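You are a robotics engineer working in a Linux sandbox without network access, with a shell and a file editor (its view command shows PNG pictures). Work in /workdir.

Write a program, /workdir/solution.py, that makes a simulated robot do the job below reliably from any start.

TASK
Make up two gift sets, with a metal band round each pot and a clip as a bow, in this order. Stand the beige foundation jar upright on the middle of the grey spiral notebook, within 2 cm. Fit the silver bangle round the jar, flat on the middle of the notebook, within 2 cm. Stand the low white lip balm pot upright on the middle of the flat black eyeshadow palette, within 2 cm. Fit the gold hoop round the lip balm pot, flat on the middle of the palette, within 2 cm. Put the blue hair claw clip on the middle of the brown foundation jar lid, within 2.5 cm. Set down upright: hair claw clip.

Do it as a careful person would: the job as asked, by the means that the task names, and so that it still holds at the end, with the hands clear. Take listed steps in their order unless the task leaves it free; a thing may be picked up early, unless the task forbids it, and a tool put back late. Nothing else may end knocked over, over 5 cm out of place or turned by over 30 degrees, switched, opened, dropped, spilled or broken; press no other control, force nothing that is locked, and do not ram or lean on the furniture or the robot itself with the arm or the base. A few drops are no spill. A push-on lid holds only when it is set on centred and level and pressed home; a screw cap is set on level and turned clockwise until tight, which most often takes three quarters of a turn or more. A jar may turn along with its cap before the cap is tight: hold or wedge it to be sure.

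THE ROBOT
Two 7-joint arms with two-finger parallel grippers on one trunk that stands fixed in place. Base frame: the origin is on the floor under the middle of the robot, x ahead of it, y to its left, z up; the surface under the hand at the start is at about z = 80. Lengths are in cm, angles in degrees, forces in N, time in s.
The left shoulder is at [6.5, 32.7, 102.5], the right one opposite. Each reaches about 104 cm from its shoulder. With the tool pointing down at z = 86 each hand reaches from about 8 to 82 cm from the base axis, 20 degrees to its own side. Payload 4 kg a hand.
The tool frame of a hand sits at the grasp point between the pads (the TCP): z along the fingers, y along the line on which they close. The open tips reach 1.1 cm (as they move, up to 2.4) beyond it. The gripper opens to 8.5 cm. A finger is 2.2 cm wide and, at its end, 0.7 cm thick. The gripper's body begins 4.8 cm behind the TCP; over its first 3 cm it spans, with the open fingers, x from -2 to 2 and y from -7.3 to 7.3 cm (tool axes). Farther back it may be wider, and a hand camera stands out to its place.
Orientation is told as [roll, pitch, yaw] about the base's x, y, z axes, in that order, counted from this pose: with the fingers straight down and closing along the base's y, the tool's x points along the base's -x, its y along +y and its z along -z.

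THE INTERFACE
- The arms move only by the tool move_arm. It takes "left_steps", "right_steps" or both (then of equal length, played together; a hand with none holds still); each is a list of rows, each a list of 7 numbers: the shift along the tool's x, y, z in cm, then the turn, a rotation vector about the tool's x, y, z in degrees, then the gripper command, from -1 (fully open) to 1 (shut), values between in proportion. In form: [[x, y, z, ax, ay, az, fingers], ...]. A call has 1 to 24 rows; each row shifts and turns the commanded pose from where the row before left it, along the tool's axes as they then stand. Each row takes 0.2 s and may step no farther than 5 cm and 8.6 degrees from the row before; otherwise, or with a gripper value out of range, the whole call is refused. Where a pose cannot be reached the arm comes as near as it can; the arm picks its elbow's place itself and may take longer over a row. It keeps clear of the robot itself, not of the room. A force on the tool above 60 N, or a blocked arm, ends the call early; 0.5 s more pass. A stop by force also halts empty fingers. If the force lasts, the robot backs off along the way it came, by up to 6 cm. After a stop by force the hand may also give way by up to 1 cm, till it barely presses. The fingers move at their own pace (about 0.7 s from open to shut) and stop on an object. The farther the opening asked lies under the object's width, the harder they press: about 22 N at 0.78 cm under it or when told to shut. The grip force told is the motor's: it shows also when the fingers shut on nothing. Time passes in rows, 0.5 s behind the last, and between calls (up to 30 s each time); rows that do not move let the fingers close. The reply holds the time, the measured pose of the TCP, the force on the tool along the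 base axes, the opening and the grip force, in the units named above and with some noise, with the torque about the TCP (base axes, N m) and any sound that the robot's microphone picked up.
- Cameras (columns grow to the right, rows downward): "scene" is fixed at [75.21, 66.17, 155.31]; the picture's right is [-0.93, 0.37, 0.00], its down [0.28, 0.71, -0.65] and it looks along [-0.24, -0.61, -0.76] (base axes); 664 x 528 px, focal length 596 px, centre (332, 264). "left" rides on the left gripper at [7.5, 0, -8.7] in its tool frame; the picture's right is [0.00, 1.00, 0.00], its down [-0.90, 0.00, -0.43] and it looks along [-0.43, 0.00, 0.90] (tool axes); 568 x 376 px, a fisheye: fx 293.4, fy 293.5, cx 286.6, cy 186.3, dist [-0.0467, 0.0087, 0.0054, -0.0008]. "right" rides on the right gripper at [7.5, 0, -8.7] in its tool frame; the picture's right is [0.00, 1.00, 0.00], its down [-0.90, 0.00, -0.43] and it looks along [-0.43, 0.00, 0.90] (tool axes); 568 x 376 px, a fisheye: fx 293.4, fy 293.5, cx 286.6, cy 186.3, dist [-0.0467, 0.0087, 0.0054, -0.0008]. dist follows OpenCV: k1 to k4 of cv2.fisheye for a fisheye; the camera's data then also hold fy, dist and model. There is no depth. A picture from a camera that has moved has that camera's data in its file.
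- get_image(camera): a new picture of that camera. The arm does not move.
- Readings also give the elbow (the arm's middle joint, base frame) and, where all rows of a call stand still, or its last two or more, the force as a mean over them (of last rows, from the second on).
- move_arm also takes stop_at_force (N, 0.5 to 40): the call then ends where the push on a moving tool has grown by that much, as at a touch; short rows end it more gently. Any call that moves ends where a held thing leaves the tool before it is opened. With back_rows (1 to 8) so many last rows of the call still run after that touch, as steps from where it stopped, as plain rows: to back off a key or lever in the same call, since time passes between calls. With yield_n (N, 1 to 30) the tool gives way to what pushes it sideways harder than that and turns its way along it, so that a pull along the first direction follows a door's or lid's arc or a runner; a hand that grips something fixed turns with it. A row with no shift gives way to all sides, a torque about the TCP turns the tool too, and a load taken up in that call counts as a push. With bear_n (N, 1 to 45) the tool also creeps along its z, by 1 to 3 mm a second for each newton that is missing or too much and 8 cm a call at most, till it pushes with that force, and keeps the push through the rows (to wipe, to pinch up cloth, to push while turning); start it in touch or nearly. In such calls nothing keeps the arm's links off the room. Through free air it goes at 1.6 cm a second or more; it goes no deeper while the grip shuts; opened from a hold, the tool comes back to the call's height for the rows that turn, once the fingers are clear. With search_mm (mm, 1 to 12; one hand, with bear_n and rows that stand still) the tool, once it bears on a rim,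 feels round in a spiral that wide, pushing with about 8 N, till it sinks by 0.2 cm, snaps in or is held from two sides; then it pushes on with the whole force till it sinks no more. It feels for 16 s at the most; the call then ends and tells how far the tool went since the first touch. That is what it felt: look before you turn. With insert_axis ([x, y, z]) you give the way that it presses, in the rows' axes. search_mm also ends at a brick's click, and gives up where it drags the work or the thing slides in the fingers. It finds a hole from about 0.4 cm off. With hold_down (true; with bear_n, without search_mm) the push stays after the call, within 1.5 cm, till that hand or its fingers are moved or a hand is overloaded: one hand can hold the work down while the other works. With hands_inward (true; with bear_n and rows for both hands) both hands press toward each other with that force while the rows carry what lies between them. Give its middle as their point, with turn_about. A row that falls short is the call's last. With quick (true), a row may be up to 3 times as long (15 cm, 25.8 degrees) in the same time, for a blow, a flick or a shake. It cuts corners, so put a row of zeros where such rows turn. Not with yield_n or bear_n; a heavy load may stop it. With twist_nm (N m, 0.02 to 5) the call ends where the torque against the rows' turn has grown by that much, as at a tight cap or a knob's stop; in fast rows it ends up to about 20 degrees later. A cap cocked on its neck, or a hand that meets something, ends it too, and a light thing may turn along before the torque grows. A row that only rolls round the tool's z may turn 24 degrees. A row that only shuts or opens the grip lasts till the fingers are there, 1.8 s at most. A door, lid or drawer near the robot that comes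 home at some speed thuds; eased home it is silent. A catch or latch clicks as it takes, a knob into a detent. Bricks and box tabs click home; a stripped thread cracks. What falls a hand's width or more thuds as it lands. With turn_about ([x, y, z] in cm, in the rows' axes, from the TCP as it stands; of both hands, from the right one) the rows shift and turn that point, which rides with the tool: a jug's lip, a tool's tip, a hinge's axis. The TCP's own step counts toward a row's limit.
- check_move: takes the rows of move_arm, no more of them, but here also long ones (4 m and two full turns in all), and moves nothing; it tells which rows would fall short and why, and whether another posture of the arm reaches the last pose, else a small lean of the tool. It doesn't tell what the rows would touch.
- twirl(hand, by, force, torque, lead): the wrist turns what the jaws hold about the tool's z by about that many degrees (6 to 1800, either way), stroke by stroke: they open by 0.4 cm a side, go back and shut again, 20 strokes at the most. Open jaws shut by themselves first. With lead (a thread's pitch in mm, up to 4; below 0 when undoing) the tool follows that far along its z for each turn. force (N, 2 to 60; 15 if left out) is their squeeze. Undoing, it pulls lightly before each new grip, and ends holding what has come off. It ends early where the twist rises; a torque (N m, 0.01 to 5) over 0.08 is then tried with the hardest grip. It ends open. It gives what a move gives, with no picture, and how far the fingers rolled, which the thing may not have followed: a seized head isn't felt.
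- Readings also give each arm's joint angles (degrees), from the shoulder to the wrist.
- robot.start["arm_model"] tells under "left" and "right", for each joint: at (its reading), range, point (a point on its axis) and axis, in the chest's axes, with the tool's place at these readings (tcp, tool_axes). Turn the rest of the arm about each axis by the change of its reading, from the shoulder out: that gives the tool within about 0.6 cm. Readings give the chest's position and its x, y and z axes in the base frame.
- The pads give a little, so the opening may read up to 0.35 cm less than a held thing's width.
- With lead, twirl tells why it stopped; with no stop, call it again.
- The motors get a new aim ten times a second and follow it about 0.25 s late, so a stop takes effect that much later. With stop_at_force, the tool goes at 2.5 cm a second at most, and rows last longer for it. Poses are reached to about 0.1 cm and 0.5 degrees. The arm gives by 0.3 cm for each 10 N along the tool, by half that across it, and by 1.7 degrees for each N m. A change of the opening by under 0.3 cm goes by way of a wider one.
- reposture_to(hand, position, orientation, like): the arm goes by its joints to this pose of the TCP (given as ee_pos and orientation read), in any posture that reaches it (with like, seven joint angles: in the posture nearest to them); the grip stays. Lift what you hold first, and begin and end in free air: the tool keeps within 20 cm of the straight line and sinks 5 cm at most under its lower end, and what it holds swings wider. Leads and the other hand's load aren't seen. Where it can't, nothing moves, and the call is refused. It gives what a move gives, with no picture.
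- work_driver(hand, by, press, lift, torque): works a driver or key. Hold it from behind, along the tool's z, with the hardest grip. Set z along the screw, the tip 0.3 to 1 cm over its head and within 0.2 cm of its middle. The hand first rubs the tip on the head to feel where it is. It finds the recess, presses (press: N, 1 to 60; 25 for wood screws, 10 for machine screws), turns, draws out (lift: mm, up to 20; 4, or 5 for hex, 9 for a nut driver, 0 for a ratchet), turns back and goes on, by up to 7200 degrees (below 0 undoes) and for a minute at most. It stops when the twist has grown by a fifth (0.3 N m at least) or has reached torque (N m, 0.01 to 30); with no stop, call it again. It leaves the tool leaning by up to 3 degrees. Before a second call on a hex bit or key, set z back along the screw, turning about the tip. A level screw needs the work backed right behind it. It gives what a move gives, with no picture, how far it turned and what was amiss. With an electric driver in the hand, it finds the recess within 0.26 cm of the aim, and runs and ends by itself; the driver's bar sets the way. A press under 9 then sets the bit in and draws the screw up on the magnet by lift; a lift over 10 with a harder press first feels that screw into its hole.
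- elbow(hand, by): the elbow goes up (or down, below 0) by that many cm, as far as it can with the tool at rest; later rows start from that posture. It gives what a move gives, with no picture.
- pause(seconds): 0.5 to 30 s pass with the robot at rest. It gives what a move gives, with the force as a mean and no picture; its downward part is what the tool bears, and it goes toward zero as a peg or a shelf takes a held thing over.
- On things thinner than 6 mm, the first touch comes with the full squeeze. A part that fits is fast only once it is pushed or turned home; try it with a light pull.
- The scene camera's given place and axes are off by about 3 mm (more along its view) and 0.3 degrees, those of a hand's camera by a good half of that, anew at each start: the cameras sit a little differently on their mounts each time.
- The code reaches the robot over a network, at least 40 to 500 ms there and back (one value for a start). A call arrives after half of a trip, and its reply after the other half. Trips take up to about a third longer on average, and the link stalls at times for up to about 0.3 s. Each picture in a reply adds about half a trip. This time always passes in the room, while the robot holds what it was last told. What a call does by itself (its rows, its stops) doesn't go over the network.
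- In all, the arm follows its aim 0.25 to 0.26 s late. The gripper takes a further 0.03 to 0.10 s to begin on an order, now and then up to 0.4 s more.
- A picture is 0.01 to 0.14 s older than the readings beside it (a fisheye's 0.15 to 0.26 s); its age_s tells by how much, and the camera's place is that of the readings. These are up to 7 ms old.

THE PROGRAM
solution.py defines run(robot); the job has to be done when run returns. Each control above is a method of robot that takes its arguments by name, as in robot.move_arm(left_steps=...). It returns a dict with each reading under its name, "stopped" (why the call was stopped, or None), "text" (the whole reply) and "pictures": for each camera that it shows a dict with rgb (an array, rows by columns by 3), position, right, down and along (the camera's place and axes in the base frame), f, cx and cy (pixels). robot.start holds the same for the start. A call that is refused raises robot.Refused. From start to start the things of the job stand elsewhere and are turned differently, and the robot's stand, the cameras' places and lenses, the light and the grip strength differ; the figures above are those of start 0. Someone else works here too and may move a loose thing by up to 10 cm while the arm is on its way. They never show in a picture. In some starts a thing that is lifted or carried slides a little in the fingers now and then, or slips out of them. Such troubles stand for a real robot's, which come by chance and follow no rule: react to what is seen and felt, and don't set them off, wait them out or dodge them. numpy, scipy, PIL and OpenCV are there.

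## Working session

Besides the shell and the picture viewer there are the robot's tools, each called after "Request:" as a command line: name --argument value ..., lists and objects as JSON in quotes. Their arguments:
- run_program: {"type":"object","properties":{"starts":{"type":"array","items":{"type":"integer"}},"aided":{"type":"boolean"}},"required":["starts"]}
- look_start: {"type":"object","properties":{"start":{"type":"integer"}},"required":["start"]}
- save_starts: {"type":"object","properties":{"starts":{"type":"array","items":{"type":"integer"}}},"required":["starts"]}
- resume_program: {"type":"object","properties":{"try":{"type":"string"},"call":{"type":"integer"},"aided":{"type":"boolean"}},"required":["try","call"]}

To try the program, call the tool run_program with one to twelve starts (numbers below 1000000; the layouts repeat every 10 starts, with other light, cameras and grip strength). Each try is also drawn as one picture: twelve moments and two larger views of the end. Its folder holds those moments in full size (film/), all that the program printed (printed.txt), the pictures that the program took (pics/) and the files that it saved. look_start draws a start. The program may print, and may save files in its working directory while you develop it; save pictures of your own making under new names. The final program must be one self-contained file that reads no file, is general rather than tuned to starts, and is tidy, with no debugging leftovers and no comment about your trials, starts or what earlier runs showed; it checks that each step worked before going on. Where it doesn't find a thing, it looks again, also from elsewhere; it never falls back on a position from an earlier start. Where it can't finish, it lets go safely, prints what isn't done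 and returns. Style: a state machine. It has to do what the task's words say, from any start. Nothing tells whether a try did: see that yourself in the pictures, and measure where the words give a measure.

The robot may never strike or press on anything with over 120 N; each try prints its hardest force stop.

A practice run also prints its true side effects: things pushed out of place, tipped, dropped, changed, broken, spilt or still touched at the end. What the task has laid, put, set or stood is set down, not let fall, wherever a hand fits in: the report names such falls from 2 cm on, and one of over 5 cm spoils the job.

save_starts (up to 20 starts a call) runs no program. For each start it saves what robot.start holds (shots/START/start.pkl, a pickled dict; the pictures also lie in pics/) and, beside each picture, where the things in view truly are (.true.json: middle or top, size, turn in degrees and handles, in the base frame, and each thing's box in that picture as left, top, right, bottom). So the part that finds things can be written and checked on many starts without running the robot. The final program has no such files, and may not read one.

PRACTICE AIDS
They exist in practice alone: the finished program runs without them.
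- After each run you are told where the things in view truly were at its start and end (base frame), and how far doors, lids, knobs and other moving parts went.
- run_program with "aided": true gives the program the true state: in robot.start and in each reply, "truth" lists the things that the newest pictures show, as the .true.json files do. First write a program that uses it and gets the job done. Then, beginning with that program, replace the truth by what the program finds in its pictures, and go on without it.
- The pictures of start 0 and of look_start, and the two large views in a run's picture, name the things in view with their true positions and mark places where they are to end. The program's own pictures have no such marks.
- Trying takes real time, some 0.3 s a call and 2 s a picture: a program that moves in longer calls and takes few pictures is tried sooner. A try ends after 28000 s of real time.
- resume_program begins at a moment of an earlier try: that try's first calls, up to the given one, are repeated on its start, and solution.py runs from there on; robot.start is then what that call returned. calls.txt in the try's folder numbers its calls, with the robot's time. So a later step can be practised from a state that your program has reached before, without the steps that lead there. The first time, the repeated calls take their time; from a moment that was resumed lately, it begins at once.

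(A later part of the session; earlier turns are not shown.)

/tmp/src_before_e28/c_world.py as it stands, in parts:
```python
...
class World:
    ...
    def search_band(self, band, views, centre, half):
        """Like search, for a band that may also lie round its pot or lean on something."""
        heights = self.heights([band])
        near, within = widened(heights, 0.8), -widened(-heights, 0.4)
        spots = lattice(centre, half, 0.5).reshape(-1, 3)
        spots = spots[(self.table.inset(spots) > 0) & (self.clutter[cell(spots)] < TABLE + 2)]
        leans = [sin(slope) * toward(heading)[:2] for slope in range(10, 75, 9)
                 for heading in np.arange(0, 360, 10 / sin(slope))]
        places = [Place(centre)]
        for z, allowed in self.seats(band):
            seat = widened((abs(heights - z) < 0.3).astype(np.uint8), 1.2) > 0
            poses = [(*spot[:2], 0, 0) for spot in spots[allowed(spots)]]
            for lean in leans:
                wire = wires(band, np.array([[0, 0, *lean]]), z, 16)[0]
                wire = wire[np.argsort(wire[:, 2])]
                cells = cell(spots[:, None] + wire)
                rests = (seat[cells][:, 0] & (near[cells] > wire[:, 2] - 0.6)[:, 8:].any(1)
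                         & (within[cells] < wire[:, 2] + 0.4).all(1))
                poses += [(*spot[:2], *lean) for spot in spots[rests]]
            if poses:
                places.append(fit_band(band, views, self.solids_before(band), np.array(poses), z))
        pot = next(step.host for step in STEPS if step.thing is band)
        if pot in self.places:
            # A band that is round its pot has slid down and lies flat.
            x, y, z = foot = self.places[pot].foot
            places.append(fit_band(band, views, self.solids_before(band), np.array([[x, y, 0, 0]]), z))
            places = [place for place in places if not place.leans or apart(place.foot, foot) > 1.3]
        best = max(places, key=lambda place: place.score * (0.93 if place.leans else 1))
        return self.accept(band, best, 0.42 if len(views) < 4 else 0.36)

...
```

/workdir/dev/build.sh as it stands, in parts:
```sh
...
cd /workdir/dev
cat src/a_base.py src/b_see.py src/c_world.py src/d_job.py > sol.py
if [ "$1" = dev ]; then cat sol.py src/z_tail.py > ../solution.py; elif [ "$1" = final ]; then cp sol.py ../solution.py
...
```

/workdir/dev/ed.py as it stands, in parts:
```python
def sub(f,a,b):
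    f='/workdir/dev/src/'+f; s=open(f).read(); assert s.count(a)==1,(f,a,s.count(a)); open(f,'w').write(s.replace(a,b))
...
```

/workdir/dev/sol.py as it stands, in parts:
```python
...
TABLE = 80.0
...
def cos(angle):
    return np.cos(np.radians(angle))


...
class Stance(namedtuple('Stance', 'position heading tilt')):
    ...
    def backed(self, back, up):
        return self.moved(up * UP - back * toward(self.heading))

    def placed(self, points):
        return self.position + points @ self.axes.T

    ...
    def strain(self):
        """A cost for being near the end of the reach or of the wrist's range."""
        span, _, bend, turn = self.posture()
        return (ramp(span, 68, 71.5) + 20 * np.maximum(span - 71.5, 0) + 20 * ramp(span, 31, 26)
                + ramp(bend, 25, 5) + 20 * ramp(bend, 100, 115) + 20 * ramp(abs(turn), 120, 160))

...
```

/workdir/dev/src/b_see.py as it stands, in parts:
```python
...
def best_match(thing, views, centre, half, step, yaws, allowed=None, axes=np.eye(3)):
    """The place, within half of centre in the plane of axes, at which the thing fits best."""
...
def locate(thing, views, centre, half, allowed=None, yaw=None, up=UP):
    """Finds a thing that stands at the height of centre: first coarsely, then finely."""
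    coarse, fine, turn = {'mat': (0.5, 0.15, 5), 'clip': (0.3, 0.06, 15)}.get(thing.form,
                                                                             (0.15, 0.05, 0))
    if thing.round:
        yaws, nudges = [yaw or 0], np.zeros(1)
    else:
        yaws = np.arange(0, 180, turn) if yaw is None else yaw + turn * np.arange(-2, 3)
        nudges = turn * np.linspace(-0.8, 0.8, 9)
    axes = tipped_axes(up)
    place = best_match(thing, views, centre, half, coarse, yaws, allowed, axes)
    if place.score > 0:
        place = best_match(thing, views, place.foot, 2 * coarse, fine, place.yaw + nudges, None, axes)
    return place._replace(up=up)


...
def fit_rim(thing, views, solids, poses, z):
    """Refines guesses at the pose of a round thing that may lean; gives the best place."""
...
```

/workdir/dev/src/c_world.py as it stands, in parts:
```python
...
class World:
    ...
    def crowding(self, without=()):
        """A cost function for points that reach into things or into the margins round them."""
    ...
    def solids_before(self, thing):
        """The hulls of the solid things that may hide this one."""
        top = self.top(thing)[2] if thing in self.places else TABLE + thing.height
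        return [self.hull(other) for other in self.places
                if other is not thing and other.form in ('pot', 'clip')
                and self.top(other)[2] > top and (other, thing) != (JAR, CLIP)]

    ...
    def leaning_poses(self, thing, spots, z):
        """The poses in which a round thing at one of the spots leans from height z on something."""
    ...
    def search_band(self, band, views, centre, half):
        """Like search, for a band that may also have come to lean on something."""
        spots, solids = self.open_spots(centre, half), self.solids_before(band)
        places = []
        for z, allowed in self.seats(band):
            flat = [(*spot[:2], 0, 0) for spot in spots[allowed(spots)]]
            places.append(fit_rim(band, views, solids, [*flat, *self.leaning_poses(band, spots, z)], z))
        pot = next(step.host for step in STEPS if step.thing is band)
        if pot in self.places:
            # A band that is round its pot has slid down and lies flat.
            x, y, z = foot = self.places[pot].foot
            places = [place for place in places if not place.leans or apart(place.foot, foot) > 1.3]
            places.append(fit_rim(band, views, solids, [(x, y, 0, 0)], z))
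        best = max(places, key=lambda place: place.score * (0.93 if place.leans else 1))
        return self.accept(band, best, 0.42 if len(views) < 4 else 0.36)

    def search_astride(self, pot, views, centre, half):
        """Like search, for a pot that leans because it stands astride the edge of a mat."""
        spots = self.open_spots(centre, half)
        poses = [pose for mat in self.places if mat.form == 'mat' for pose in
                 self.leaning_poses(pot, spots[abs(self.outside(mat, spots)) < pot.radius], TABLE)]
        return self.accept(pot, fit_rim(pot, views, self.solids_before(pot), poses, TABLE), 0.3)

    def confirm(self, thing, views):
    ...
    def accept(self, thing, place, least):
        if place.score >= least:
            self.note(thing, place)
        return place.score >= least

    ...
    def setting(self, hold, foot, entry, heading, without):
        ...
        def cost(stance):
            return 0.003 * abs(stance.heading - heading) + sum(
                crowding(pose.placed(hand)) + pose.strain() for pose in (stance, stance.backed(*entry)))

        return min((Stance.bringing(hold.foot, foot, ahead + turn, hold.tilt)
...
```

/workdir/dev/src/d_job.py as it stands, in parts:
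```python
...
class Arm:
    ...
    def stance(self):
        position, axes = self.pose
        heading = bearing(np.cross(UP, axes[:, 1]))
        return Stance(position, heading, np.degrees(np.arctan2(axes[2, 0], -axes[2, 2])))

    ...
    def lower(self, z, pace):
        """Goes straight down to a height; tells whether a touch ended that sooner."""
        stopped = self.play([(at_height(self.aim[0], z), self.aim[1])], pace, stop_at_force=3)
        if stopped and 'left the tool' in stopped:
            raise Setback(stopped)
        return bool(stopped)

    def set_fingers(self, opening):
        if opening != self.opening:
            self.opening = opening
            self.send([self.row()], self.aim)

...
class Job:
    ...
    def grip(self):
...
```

```bash
cd /workdir/dev; sed -n 1,300p src/d_job.py
```

```text
# ---------------------------------------------------------------------------- the arm

FINGERS_DOWN = np.diag([-1.0, 1.0, -1.0])
HOME = Stance(np.array([42.0, 30.0, 108.0]), 0.0, 35.0)
ROOMY = Stance(np.array([52.0, 30.0, 105.0]), 0.0, 0.0)
EASY_JOINTS = [0, 10, 0, 90, 0, 60, 0]
RIGHT_REST = np.array([28.0, -28.0, 108.0])
HOVER = 2.0

# foot: the thing's foot in the tool frame; tilt: of the hand when the thing is level;
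# yaw: the thing's, from the hand's heading; width: the fingers' opening on it;
# sag: how far it may have slid down.
Hold = namedtuple('Hold', 'thing foot tilt yaw width sag', defaults=[0.0])


class Setback(Exception):
    """Something did not go as planned."""


class OutOfReach(Setback):
    """The arm has come to the end of a joint's range."""


class Arm:
    """One arm: turns poses into rows and keeps the newest readings."""

    def __init__(self, robot, side):
        self.robot, self.side = robot, side
        self.readings = robot.start
        self.opening = WIDEST
        self.aim = self.pose

    def read(self, name):
        return self.readings[f'{self.side}_{name}']

    @property
    def pose(self):
        turn = Rotation.from_euler('xyz', self.read('orientation'), degrees=True)
        return np.array(self.read('ee_pos')), turn.as_matrix() @ FINGERS_DOWN

    @property
    def stance(self):
        position, axes = self.pose
        heading = bearing(np.cross(UP, axes[:, 1]))
        return Stance(position, heading, np.degrees(np.arctan2(axes[2, 0], -axes[2, 2])))

    def row(self, shift=(0, 0, 0), turn=(0, 0, 0)):
        return [float(value) for value in (*shift, *turn, 1 - 2 * self.opening / WIDEST)]

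    def send(self, rows, aim, **options):
        """Plays rows that end at the pose aim; returns why they were stopped, if they were."""
        self.readings = self.robot.move_arm(**{f'{self.side}_steps': rows}, **options)
        stopped, (position, axes) = self.readings['stopped'], self.pose
        short = np.linalg.norm(position - aim[0]) > 1.2 or (axes * aim[1]).sum(0).min() < cos(5)
        self.aim = self.pose if stopped or short else aim
        if short and not stopped:
            raise OutOfReach('the arm falls short of its goal')
        return stopped

    def play(self, poses, pace, **options):
        """Goes through (position, axes) poses by at most pace cm a row."""
        rows, aims, (here, current) = [], [], self.aim
        for position, axes in poses:
            shift = position - here
            turn = Rotation.from_matrix(current.T @ axes).as_rotvec(degrees=True)
            count = int(np.ceil(max(np.linalg.norm(shift) / pace, np.linalg.norm(turn) / 8.2, 1)))
            for _ in range(count):
                rows.append(self.row(current.T @ shift / count, turn / count))
                here = here + shift / count
                current = current @ Rotation.from_rotvec(turn / count, degrees=True).as_matrix()
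                aims.append((here, current))
        for first in range(0, len(rows), 24):
            stopped = self.send(rows[first:first + 24], aims[first:first + 24][-1], **options)
            if stopped:
                return stopped
        return None

    def go(self, *stances, pace=3.5):
        """Goes through stances in free air."""
        stopped = self.play([(stance.position, stance.axes) for stance in stances], pace)
        if stopped:
            raise Setback(stopped)

    def go_exactly(self, stance):
        self.go(stance, pace=1.0)
        if np.linalg.norm(self.stance.position - stance.position) > 0.6:
            raise OutOfReach('the arm falls short of its goal')

    def rise(self, by):
        self.go(self.stance.moved(by * UP), pace=1.2)

    def lower(self, z, pace):
        """Goes straight down to a height; tells whether a touch ended that sooner."""
        stopped = self.play([(at_height(self.aim[0], z), self.aim[1])], pace, stop_at_force=3)
        if stopped and 'left the tool' in stopped:
            raise Setback(stopped)
        return bool(stopped)

    def set_fingers(self, opening):
        if opening != self.opening:
            self.opening = opening
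            self.send([self.row()], self.aim)

    def swing_to(self, stance):
        """Goes to a stance by the joints, so as to be there in an easy posture."""
        angles = Rotation.from_matrix(stance.axes @ FINGERS_DOWN).as_euler('xyz', degrees=True)
        self.readings = self.robot.reposture_to(hand=self.side, position=stance.position.tolist(),
                                                orientation=angles.tolist(), like=EASY_JOINTS)
        self.aim = self.pose

    def keep_elbow_up(self):
        if abs(self.read('joint angles')[2]) > 25:
            with suppress(self.robot.Refused):
                self.readings = self.robot.elbow(hand=self.side, by=30)

    @property
    def twisted(self):
        """Whether the shoulder or the wrist has flipped over, or a joint is near its end."""
        angles = self.read('joint angles')
        return angles[5] < -10 or any(np.abs(angles) > (150, 115, 90, 142, 150, 110, 155))

    def settle(self):
        self.readings = self.robot.pause(seconds=0.5)

    @property
    def holding(self):
        return self.read('grasp_force') > 1.5 or self.read('width') > self.opening + 0.4

    def picture(self, cast=None):
        """A picture of the hand's camera; the hand rests first, since pictures come late."""
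        self.settle()
        picture = self.robot.get_image(camera=self.side)['pictures'][self.side]
        return View(picture, self.stance, self.read('width'), cast)


# ---------------------------------------------------------------------------- the job

class State(Enum):
    PREPARE = auto()
    SURVEY = auto()
    CHOOSE = auto()
    FIND = auto()
    APPROACH = auto()
    GRIP = auto()
    CARRY = auto()
    AIM = auto()
    PUT = auto()
    CHECK = auto()
    RECOVER = auto()
    LAY_DOWN = auto()
    LEAVE = auto()
    END = auto()


class Job:
    """The state machine. Each state is the method of its name and returns the next state."""

    MOST_TRIES = 8
    MOST_SETBACKS = 25

    def __init__(self, robot):
        self.robot = robot
        self.arm = Arm(robot, 'left')
        self.camera_offset, self.colour_cast = np.zeros(3), None
        self.table = self.world = self.step = self.stance = self.hold = None
        self.views, self.failed_headings = [], []
        self.tries = Counter()
        self.finished, self.missing, self.fallen = set(), set(), set()
        self.setbacks = self.repeats = 0

    def run(self):
        state = State.PREPARE
        while state is not State.END:
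            try:
                state = getattr(self, state.name.lower())()
            except (Setback, self.robot.Refused) as setback:
                print(f'Setback in {state.name}: {setback}')
                self.setbacks += 1
                if state is State.LEAVE:
                    break
                going_on = self.world and self.setbacks < self.MOST_SETBACKS
                state = State.RECOVER if going_on else State.LEAVE
        for step in STEPS:
            if step not in self.finished:
                print(f'Not done: {step.words}.')
        if self.finished == set(STEPS):
            print('Both gift sets are made up.')

    def in_place(self, step):
        return (step.thing not in self.fallen and not self.missing & {step.thing, step.host}
                and self.world.in_place(step))

    def repeat(self, state, complaint):
        """Goes back to a state, though not for ever."""
        self.repeats += 1
        if self.repeats > 4:
            raise Setback(complaint)
        return state

    # -- moving and looking

    def travel(self, goal):
        """Takes the empty hand to a stance; a twisted arm is first unwound where it has room."""
        if self.arm.twisted:
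            try:
                self.follow_route(ROOMY)
            except OutOfReach:
                self.arm.rise(ROOMY.position[2] - self.arm.stance.position[2])
            self.arm.swing_to(ROOMY)
        self.follow_route(goal)

    def follow_route(self, goal):
        """Takes the hand, and what it holds, to a stance by a free way."""
        start = self.arm.stance
        load = (self.load_hull() - start.position) @ start.axes if self.hold else None
        way = self.world.route(start, goal, hand_points(self.arm.read('width')), load)
        climbing = 1.2 if self.hold else 2.0
        if way[0].position[2] > start.position[2] + 0.5:
            self.arm.go(way[0], pace=climbing)
            self.check_hold()
        if self.hold:
            self.carry_along(way)
            self.arm.go(goal, pace=climbing)
        elif way[-1].position[2] > goal.position[2] + 0.5:
            self.arm.go(*way)
            self.arm.go(goal, pace=climbing)
        else:
            self.arm.go(*way[:-1], goal)
        self.check_hold()
        self.arm.keep_elbow_up()

    def carry_along(self, way):
        """Follows a way but comes down only by feel, since the load may have slid unnoticed."""
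        leg, level = [], self.arm.stance.position[2]
        for stance in way:
            z = stance.position[2]
            level = max(level, z)
            leg.append(stance.moved((level - z) * UP))
            if stance is way[-1] or level > z + 0.5:
                self.arm.go(*leg, pace=2.3)
                self.check_hold()
                if stance is not way[-1] and self.arm.lower(z, 0.5):
                    raise Setback(f'the {self.hold.thing.name} hangs low in the fingers')
                leg, level = [], z

    def look(self):
        view = self.arm.picture(self.colour_cast)
        view.correct(self.camera_offset)
        return view

    def glance(self, point, earlier=(), height=24):
        """Looks down on a point from a place that the earlier views did not have."""
        self.travel(self.world.viewpoint(point, height, self.arm.opening, self.arm.stance.heading,
                                         [view.origin for view in earlier]))
        view = self.look()
        self.world.carve(view)
        return view

    def sweep_stances(self):
        """Stances along the table's front edge, as far as the arm reaches, from left to right."""
        stances = []
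        for along in np.arange(13, (self.table.high - self.table.low)[0] + 13, 12):
            position = self.table.point(along, -2) + 23 * UP
            stance = min((Stance(position, self.table.heading + 5, tilt) for tilt in (35, 30, 42)),
                         key=Stance.strain)
            if stance.strain() < 2:
                stances.append(stance)
        return stances[::-1]

    def look_over_back(self):
        depth = (self.table.high - self.table.low)[1]
        return [self.glance(self.table.point(along, 0.7 * depth), height=30) for along in (16, 32)]

    def search_table(self, things, views):
        """Looks for things all over the part of the table that the views cover."""
        centre = np.mean([view.origin for view in views], 0) + 12 * toward(self.table.heading)
        for thing in things:
            if self.world.search(thing, views, centre, 42):
                self.missing.discard(thing)
            else:
                self.missing.add(thing)

    def seek(self, thing):
        """Finds a thing afresh: from up to five sides where it last was, then everywhere."""
        self.views = []
        while thing in self.world.places and len(self.views) < 5:
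            self.views.append(self.glance(self.world.places[thing].foot, self.views))
            if len(self.views) == 3:
                self.world.confirm_neighbours(thing, self.views)
            if self.world.track(thing, self.views, lost=thing in self.missing):
                self.missing.discard(thing)
                return
        self.views = []
        for stance in self.sweep_stances():
            self.travel(stance.moved(-2 * (self.tries[self.step] % 3) * UP))
            self.views.append(self.look())
        self.views += self.look_over_back()
        self.search_table([thing], self.views)
```

```bash
cd /workdir/dev; sed -n 300,600p src/d_job.py; cat src/z_tail.py src/z_drop.py plan2.py
```

```text
        self.search_table([thing], self.views)
        if thing in self.missing:
            self.tries[self.step] += 2
            raise Setback(f'the {thing.name} is not to be seen')

    def read_clasp(self, views):
        """Takes the direction of its clasp as the yaw of the step's thing, if that is a band."""
        thing = self.step.thing
        place = self.world.places[thing]
        if thing.form == 'band' and not place.leans:
            self.world.note(thing, place._replace(yaw=clasp_direction(thing, views, place.foot)))

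    # -- holding

    def load_place(self):
        stance = self.arm.stance
        up = -stance._replace(tilt=stance.tilt - self.hold.tilt).axes[:, 2]
        return Place(stance.placed(self.hold.foot), stance.heading + self.hold.yaw, up=up)

    def load_hull(self):
        hull = self.load_place().hull(self.hold.thing)
        return np.vstack([hull, hull - self.hold.sag * UP])

    def check_hold(self):
        if not self.hold:
            return
        thing, width = self.hold.thing, self.arm.read('width')
        if not self.arm.holding:
            raise Setback(f'the {thing.name} has slipped out')
        if abs(width - self.hold.width) > 0.4:
            self.hold = self.hold._replace(width=width)
            raise Setback(f'the {thing.name} has slid in the fingers')

    def measure_band(self, view):
        """Corrects the hold by how the view shows the band to lie in the fingers."""
        stance, foot = self.arm.stance, self.load_place().foot
        sightings = {}
        for pitch in range(-30, 31, 10):
            plane = Stance(None, stance.heading, pitch).axes.T * [[1], [-1], [-1]]
            sightings[pitch] = best_match(self.hold.thing, [view], foot, 0.9, 0.05, [0], axes=plane)
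        pitch = max(sightings, key=lambda angle: sightings[angle].score * (1 - abs(angle) / 80))
        if sightings[pitch].score < 0.15:
            raise Setback(f'the {self.hold.thing.name} lies askew in the fingers')
        foot = stance.axes.T @ (sightings[pitch].foot - stance.position)
        self.hold = self.hold._replace(foot=foot, tilt=self.hold.tilt - pitch)

    def target(self):
        """Where the foot of the step's thing belongs."""
        return at_height(self.world.top(self.step.host), self.world.top(self.step.seat)[2])

    def set_down(self, stance):
        """Lowers the load till its seat takes it and lets go; False if that is not what it feels."""
        thing, z = self.hold.thing, stance.position[2]
        if thing.form == 'band':
            if self.arm.lower(z + 0.9, 0.5):
                return False
            # A band is let go just above its seat, since the fingertips reach as deep as it does.
            self.arm.lower(z + 0.2, 0.25)
        elif not self.arm.lower(z - 2, 0.25):
            return False
        self.check_hold()
        place = self.load_place()
        self.arm.set_fingers(thing.grip.opening)
        seat = stance.placed(self.hold.foot)[2]
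        self.world.note(thing, Place(at_height(place.foot, seat), place.yaw))
        self.fallen.discard(thing)
        self.hold = None
        self.arm.rise(3)
        return True

    # -- states

    def prepare(self):
        right = Arm(self.robot, 'right')
        with suppress(OutOfReach):
            right.play([(RIGHT_REST, right.aim[1])], 4.0)
        self.arm.swing_to(HOME)
        self.views = [self.arm.picture()]
        self.table = Table(self.views)
        return State.SURVEY

    def survey(self):
        for stance in self.sweep_stances():
            self.arm.go(stance)
            self.views.append(self.arm.picture())
        self.camera_offset = camera_offset(self.views)
        self.colour_cast = np.median([view.cast for view in self.views], 0)
        for view in self.views:
            view.correct(self.camera_offset)
        self.table = Table(self.views)
        self.world = World(self.table)
        for view in self.views:
            self.world.carve(view)
        self.search_table([NOTEBOOK, PALETTE], self.views)
        self.views += self.look_over_back()
        self.search_table([thing for thing in THINGS if thing not in self.world.places], self.views)
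        return State.CHOOSE

    def choose(self):
        self.finished = {step for step in self.finished if self.in_place(step)}
        for step in STEPS:
            ready = all(other in self.finished for other in STEPS if other.thing is step.host)
            if ready and step not in self.finished and self.tries[step] < self.MOST_TRIES:
                self.step, self.repeats = step, 0
                self.tries[step] += 1
                return State.FIND
        return State.LEAVE

    def find(self):
        thing, host = self.step.thing, self.step.host
        if host in self.missing or host not in self.world.places:
            self.seek(host)
            return State.CHOOSE
        self.arm.set_fingers(thing.grip.opening)
        self.seek(thing)
        self.read_clasp(self.views[-1:])
        return State.CHECK if self.in_place(self.step) else State.APPROACH

    def approach(self):
        thing = self.step.thing
        stance, cost = self.world.grasp(thing, self.world.top(self.step.host), self.failed_headings)
        if cost > 12:
            raise Setback(f'the hand has no room to grip the {thing.name}')
        before = self.world.places[thing]
        self.travel(stance.moved(max(3, thing.height - thing.grip.gap + 1.5) * UP))
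        if before.leans:
            self.stance = stance
            return State.GRIP
        if thing.height > 3 and self.arm.lower(stance.position[2] + 3, 0.5):
            raise Setback(f'the fingers met something above the {thing.name}')
        view = self.look()
        if not self.world.confirm(thing, [view]):
            raise Setback(f'the {thing.name} is no longer where it was')
        if apart(self.world.places[thing].foot, before.foot) > 0.6:
            self.views = [view]
            self.read_clasp(self.views)
            return self.repeat(State.APPROACH, f'the {thing.name} does not stay in its place')
        self.read_clasp([self.views[-1], view])
        place = self.world.places[thing]
        turn = (place.yaw - before.yaw + 15) % 30 - 15
        heading = stance.heading + (turn if thing.form == 'band' else turn / 2)
        self.stance = grasp_stance(thing, place.foot, heading, stance.tilt)
        return State.GRIP

    def grip(self):
        thing, z = self.step.thing, self.stance.position[2]
        place, band = self.world.places[thing], thing.form == 'band'
        self.failed_headings.append(self.stance.heading)
        self.arm.go_exactly(self.stance.moved((1.5 if band else 3) * UP))
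        self.arm.lower(z - 0.5 if band else z, 0.5)
        if self.arm.stance.position[2] > z + (0.4 if place.leans else 0.6):
            complaint = f'the fingers met something beside the {thing.name}'
            if not (band and place.leans):
                raise Setback(complaint)
            self.arm.rise(1)
            self.stance = self.stance.moved(0.5 * place.downhill)
            return self.repeat(State.GRIP, complaint)
        self.arm.set_fingers(thing.width - (1.5 if band else 1.0))
        width, stance = self.arm.read('width'), self.arm.stance
        if not self.arm.holding or abs(width - thing.width) > (0.9 if place.leans else 0.5):
            raise Setback(f'the fingers missed the {thing.name}')
        if band and not place.leans and width > thing.width - 0.11 and self.repeats < 2:
            # The fingers sit on two corners of the wire, where it can twist out.
            self.arm.set_fingers(thing.grip.opening)
            self.arm.rise(1.5)
            self.stance = grasp_stance(thing, place.foot, stance.heading + 12, self.stance.tilt)
            return self.repeat(State.GRIP, f'the {thing.name} offers no sound grip')
        foot = stance.axes.T @ (place.foot - stance.position) * [1, 0, 1]
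        tilt = self.stance.tilt - place.pitch(stance.heading)
        self.hold = Hold(thing, foot, tilt, place.yaw - stance.heading, width)
        self.repeats, self.failed_headings = 0, []
        del self.world.places[thing]
        return State.LAY_DOWN if place.leans else State.CARRY

    def carry(self):
        thing, host, foot = self.step.thing, self.step.host, self.target()
        # A clip would hide its host from the camera, so the hand first stops short of it.
        entry = (5.5 if thing.form == 'clip' else 0, self.world.top(host)[2] - foot[2] + HOVER)
        self.stance = self.world.setting(self.hold, foot, entry, self.arm.stance.heading, [host])
        self.follow_route(self.stance.backed(*entry))
        return State.AIM

    def aim(self):
        thing, host, before = self.step.thing, self.step.host, self.target()
        view = self.look()
        self.check_hold()
        if thing.form == 'band':
            self.measure_band(view)
        else:
            view = view.without([self.load_hull()])
        if not self.world.confirm(host, [view]) and host.form == 'pot':
            self.missing.add(host)
            raise Setback(f'the {host.name} is no longer where it was')
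        if apart(self.target(), before) > 1 or self.hold.tilt != self.stance.tilt:
            return self.repeat(State.CARRY, f'the {thing.name} cannot be lined up')
        return State.PUT

    def put(self):
        thing, foot = self.step.thing, self.target()
        stance = Stance.bringing(self.hold.foot, foot, self.stance.heading, self.hold.tilt)
        above = stance.moved((self.world.top(self.step.host)[2] - foot[2] + HOVER) * UP)
        self.arm.go_exactly(above)
        self.check_hold()
        if self.set_down(stance):
            return State.CHECK
        self.arm.go(above, pace=1.0)
        return self.repeat(State.CARRY, f'the {thing.name} does not go into its place')

    def check(self):
        thing, host, seat = self.step[:3]
        self.seek(thing)
        # The clip hides the lid that it stands on; the bangle tells if the jar has been pushed.
        for other in (BANGLE, NOTEBOOK) if thing is CLIP else {host, seat}:
            if other in self.world.places:
                self.world.track(other, self.views)
        if self.in_place(self.step):
            self.finished.add(self.step)
        return State.CHOOSE

    def recover(self):
        self.arm.settle()
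        self.arm.aim = self.arm.pose
        if self.hold and self.arm.holding:
            self.hold = self.hold._replace(sag=0.0 if self.hold.thing.form == 'band' else 2.5)
            return State.LAY_DOWN
        if self.hold:
            self.world.places[self.hold.thing] = Place(at_height(self.load_place().foot, TABLE))
            self.fallen.add(self.hold.thing)
            self.hold = None
        elif self.arm.holding:
            self.arm.set_fingers(self.step.thing.grip.opening)
        if self.step and self.step not in self.finished:
            self.missing.add(self.step.thing)
        with suppress(Setback):
            self.arm.rise(np.clip(TABLE + 12 - self.arm.stance.position[2], 0, 8))
        return State.CHOOSE

    def lay_down(self):
        thing, level = self.hold.thing, self.hold._replace(tilt=np.clip(self.hold.tilt, -10, 45))
        foot = self.world.free_spot(thing, self.load_place().foot)
        foot += thing.radius * sin(abs(level.tilt - self.hold.tilt)) * UP
        entry = (0, HOVER + self.hold.sag)
        stance = self.world.setting(level, foot, entry, self.arm.stance.heading, [])
        self.follow_route(stance.backed(*entry))
        if not self.set_down(stance) and not self.set_down(self.arm.stance):
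            raise Setback(f'the {thing.name} cannot be laid down')
        self.missing.add(thing)
        return State.CHOOSE

    def leave(self):
        if self.hold and self.arm.holding:
            self.arm.lower(TABLE, 0.4)
            self.arm.set_fingers(self.hold.thing.grip.opening)
        self.hold = None
        if self.world:
            self.follow_route(HOME)
        return State.END


def run(robot):
    Job(robot).run()


# ======================= development tracing (not part of the final program)
import json as _json, time as _time, builtins as _b, traceback as _tb
_LOG = []; _T = {}; _S = {'state': '', 'job': None}
def _tr(*a):
    open('trace.txt', 'a').write(' '.join(str(x) for x in a) + '\n')
def print(*a):
    t = ' '.join(str(x) for x in a); _tr('!!', t)
    j = _S['job']; _b.print('[%s %.0fs] ' % (j.step.thing.name.split()[-1] if j and j.step else '', j.arm.readings['t'] if j else 0) + t[:130])
def _r(x, n=2): return np.round(np.asarray(x, float), n).tolist()
def _wrap(cls, name, after):
    f = getattr(cls, name)
    def g(self, *a, **k):
        try: out = f(self, *a, **k)
        except OutOfReach:
            if name == 'send': after(self, 'SHORT', *a, **k)
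            raise
        after(self, out, *a, **k); return out
    setattr(cls, name, g)
def _sent(s, out, rows, aim, **k):
    st = s.stance; txt = [l for l in s.readings['text'].split('\n') if 'sound' in l or 'heard' in l or 'short' in l]
    _tr('  mv', len(rows), k or '', 't', s.readings['t'], _r(st.position), 'h%.0f t%.0f' % st[1:], 'err', _r(st.position - s.aim[0]), 'q', np.round(s.read('joint angles')).astype(int).tolist(), 'F', s.read('force'), 'w', s.read('width'), s.read('grasp_force'), (out or '')[:100], txt or '')
_wrap(Arm, 'send', _sent)
_wrap(Arm, 'swing_to', lambda s, out, st: _tr('  swing', np.round(s.read('joint angles')).astype(int).tolist()))
def _true(th):
    t = _T.get({'hoop': 'hoop earring', 'spiral notebook': 'notebook cover'}.get(th.name, th.name))
    if not t: return None, None
    c = np.array(t['centre'])
    if th is CLIP: c[:2] += 0.6 * toward(t['yaw'] + 90)[:2]
    return c, t
def _acc(s, out, th, place, least):
    c, t = _true(th)
    _tr('  see', th.name, 'OK' if out else 'no', '%.2f' % place.score, _r(place.foot), 'yaw %.0f lean %.0f' % (place.yaw, np.degrees(np.arccos(place.up[2]))), '' if c is None else 'err %s tilt %s yaw %s z %s' % (_r((place.foot - c)[:2]), t.get('tilt'), t.get('yaw'), t.get('foot_top_z')))
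_wrap(World, 'accept', _acc)
_wrap(World, 'grasp', lambda s, out, th, goal, f: _tr('  grasp', th.name, _r(out[0].position), 'h%.0f t%.0f' % out[0][1:], 'cost %.2f' % out[1], 'yaw %.0f' % s.places[th].yaw))
_wrap(Job, 'measure_band', lambda s, out, v: _tr('  band', _r(s.hold.foot), 'tilt', s.hold.tilt, 'true', (lambda c, t: '' if c is None else (_r(s.arm.stance.axes.T @ (c - s.hold.thing.height / 2 * UP - s.arm.stance.position)), t['tilt']))(*_true(s.hold.thing))))
def _state(name):
    f = getattr(Job, name)
    def g(self):
        _S['state'] = name; _S['job'] = self; t = _time.process_time()
        _tr('==', name.upper(), self.step.thing.name if self.step else '', 't', self.arm.readings['t'], 'cpu %.0f' % t)
        return f(self)
    setattr(Job, name, g)
for _s in State:
    if _s is not State.END: _state(_s.name.lower())
class _Robot:
    def __init__(s, r): s._r = r
    def __getattr__(s, n): return getattr(s._r, n)
    def get_image(s, camera):
        out = s._r.get_image(camera=camera); j = _S['job']; seen = out.get('truth', [])
        for t in seen:
            if t['name'] == 'hair claw clip' and t['size'][0] < 4: continue
            _T[t['name']] = t
        p, R = j.arm.pose; h = j.hold
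        _LOG.append(dict(tag=_S['state'] + (' ' + j.step.thing.name if j.step else ''), cam=camera, seen=seen, truth=dict(_T), p=p.tolist(), R=R.tolist(), w=j.arm.read('width'), off=_r(j.camera_offset, 3),
                         places={k.name: [_r(v.foot), float(v.yaw)] for k, v in j.world.places.items()} if j.world else {}, hold=h and [h.thing.name, _r(h.foot), float(h.tilt), float(h.yaw)]))
        _json.dump(_LOG, open('log.json', 'w')); _tr('  pic', len(_LOG) - 1)
        return out
def run(robot):
    job = Job(_Robot(robot))
    try: job.run()
    finally:
        if job.world: np.save('heights.npy', job.world.heights().astype(np.float16))
        _tr('END', job.arm.readings['t'], _time.process_time())


# ======================= deliberate drops, to exercise the recovery (development only)
_DROP = {}
_play = Arm.play
def _drop_play(self, poses, pace, **k):
    j = _S['job']
    if not (j and j.hold and not k and _S['state'] in ('carry', 'put') and _DROP.get(j.hold.thing)):
        return _play(self, poses, pace, **k)
    th = j.hold.thing; d, zmin = _DROP[th][0]
    if len(poses) == 1:
        n = max(1, int(np.ceil(np.linalg.norm(poses[0][0] - self.aim[0]) / pace)))
        poses = [(self.aim[0] + (poses[0][0] - self.aim[0]) * (i + 1) / n, poses[0][1]) for i in range(n)]
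    feet = [p + R @ j.hold.foot for p, R in poses]
    idx = [i for i, f in enumerate(feet) if apart(f, j.target()) < d and f[2] > zmin]
    if not idx:
        return _play(self, poses, pace)
    i = idx[0]; _DROP[th].pop(0); rows = []; keep = self.opening
    def fake(r, aim, **k): rows.extend(r); self.aim = aim
    self.send = fake
    if i: _play(self, poses[:i], pace)
    self.opening = th.width + 0.5
    _play(self, [poses[i]], pace)
    del self.send
    rows = rows + [self.row()] * 3
    while len(rows) > 24:
        part = rows[:-8][:24]; self.readings = self.robot.move_arm(left_steps=part); rows = rows[len(part):]
    self.readings = self.robot.move_arm(left_steps=rows); self.opening = min(keep, 3.0); self.readings = self.robot.move_arm(left_steps=[self.row()]); self.aim = self.pose
    _tr('  DROP', th.name, 'd %.1f' % apart(feet[i], j.target()), 'z %.1f' % feet[i][2])
    return 'test drop'
Arm.play = _drop_play
_run = run
def run(robot):
    rng = np.random.default_rng(int(abs(robot.start['left_force'][0]) * 1000 + robot.start['pictures']['left']['rgb'][::40, ::40].sum()))
    _DROP.update(PLAN(rng))
    _run(robot)
def PLAN(r):
    return {JAR: [(r.uniform(14, 32), 0)], POT: [(r.uniform(3, 12), 0)],
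            BANGLE: [(r.uniform(3, 7), 0), (r.uniform(0.5, 4), 88)], HOOP: [(r.uniform(3, 7), 0), (r.uniform(0.5, 3), 85)],
            CLIP: [(r.uniform(7, 20), 0)]}
Job.MOST_TRIES = 8
```

```bash
cd /workdir/dev; cat ed.py; cat > e30.py <<'EOF'
from ed import *
sub('c_world.py', """        return self.accept(pot, fit_rim(pot, views, self.solids_before(pot), poses, TABLE), 0.3)
""", """        place = fit_rim(pot, views, self.solids_before(pot), poses, TABLE)
        return place.up[2] > cos(38) and self.accept(pot, place, 0.3)
""")
sub('d_job.py', """        if self.hold and self.arm.holding:
            self.arm.lower(TABLE, 0.4)
            self.arm.set_fingers(self.hold.thing.grip.opening)
        self.hold = None
""", """        if self.hold and self.arm.holding:
            with suppress(Setback):
                self.arm.lower(TABLE, 0.4)
            self.arm.set_fingers(self.hold.thing.grip.opening)
        self.hold = None
""")
EOF
python3 e30.py; ./build.sh dev; python3 -c "import sol"; awk 'length>100{print FILENAME": "FNR": "length}' src/[a-d]*.py; ls /workdir; ls /workdir/runs 2>/dev/null | tail -5
```

```text
def sub(f,a,b):
    f='/workdir/dev/src/'+f; s=open(f).read(); assert s.count(a)==1,(f,a,s.count(a)); open(f,'w').write(s.replace(a,b))
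def between(f,a,b,new):
    f='/workdir/dev/src/'+f; s=open(f).read(); i=s.index(a); j=s.index(b,i); open(f,'w').write(s[:i]+new+s[j:])
src/b_see.py: 194: 102
src/c_world.py: 180: 104
src/c_world.py: 291: 104
src/d_job.py: 351: 101
dev
pics
runs
shots
solution.py
start0
v
017_start71
017_start72
017_start73
017_start74
017_start75
```

```bash
cd /workdir/dev; cat > e31.py <<'EOF'
from ed import *
sub('d_job.py', """            self.hold = self.hold._replace(sag=0.0 if self.hold.thing.form == 'band' else 2.5)
""", """            sag = self.hold.sag + (0.3 if self.hold.thing.form == 'band' else 2.5)
            self.hold = self.hold._replace(sag=min(sag, 4.0))
""")
sub('b_see.py', """        place = best_match(thing, views, place.foot, 2 * coarse, fine, place.yaw + nudges, None, axes)
""", """        yaws = place.yaw + nudges
        place = best_match(thing, views, place.foot, 2 * coarse, fine, yaws, axes=axes)
""")
sub('c_world.py', """            flat = [(*spot[:2], 0, 0) for spot in spots[allowed(spots)]]
            places.append(fit_rim(band, views, solids, [*flat, *self.leaning_poses(band, spots, z)], z))
""", """            poses = [(*spot[:2], 0, 0) for spot in spots[allowed(spots)]]
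            poses += self.leaning_poses(band, spots, z)
            places.append(fit_rim(band, views, solids, poses, z))
""")
sub('c_world.py', """            return 0.003 * abs(stance.heading - heading) + sum(
                crowding(pose.placed(hand)) + pose.strain() for pose in (stance, stance.backed(*entry)))
""", """            return (0.003 * abs(stance.heading - heading)
                    + sum(crowding(pose.placed(hand)) + pose.strain()
                          for pose in (stance, stance.backed(*entry))))
""")
sub('d_job.py', """Lowers the load till its seat takes it and lets go; False if that is not what it feels.""",
 """Lowers the load onto its seat and lets go; False if the seat is not felt as expected.""")
EOF
python3 e31.py; ./build.sh dev; python3 -c "import sol"; awk 'length>100{print FILENAME": "FNR": "length}' src/[a-d]*.py
```

```text
(no output)
```

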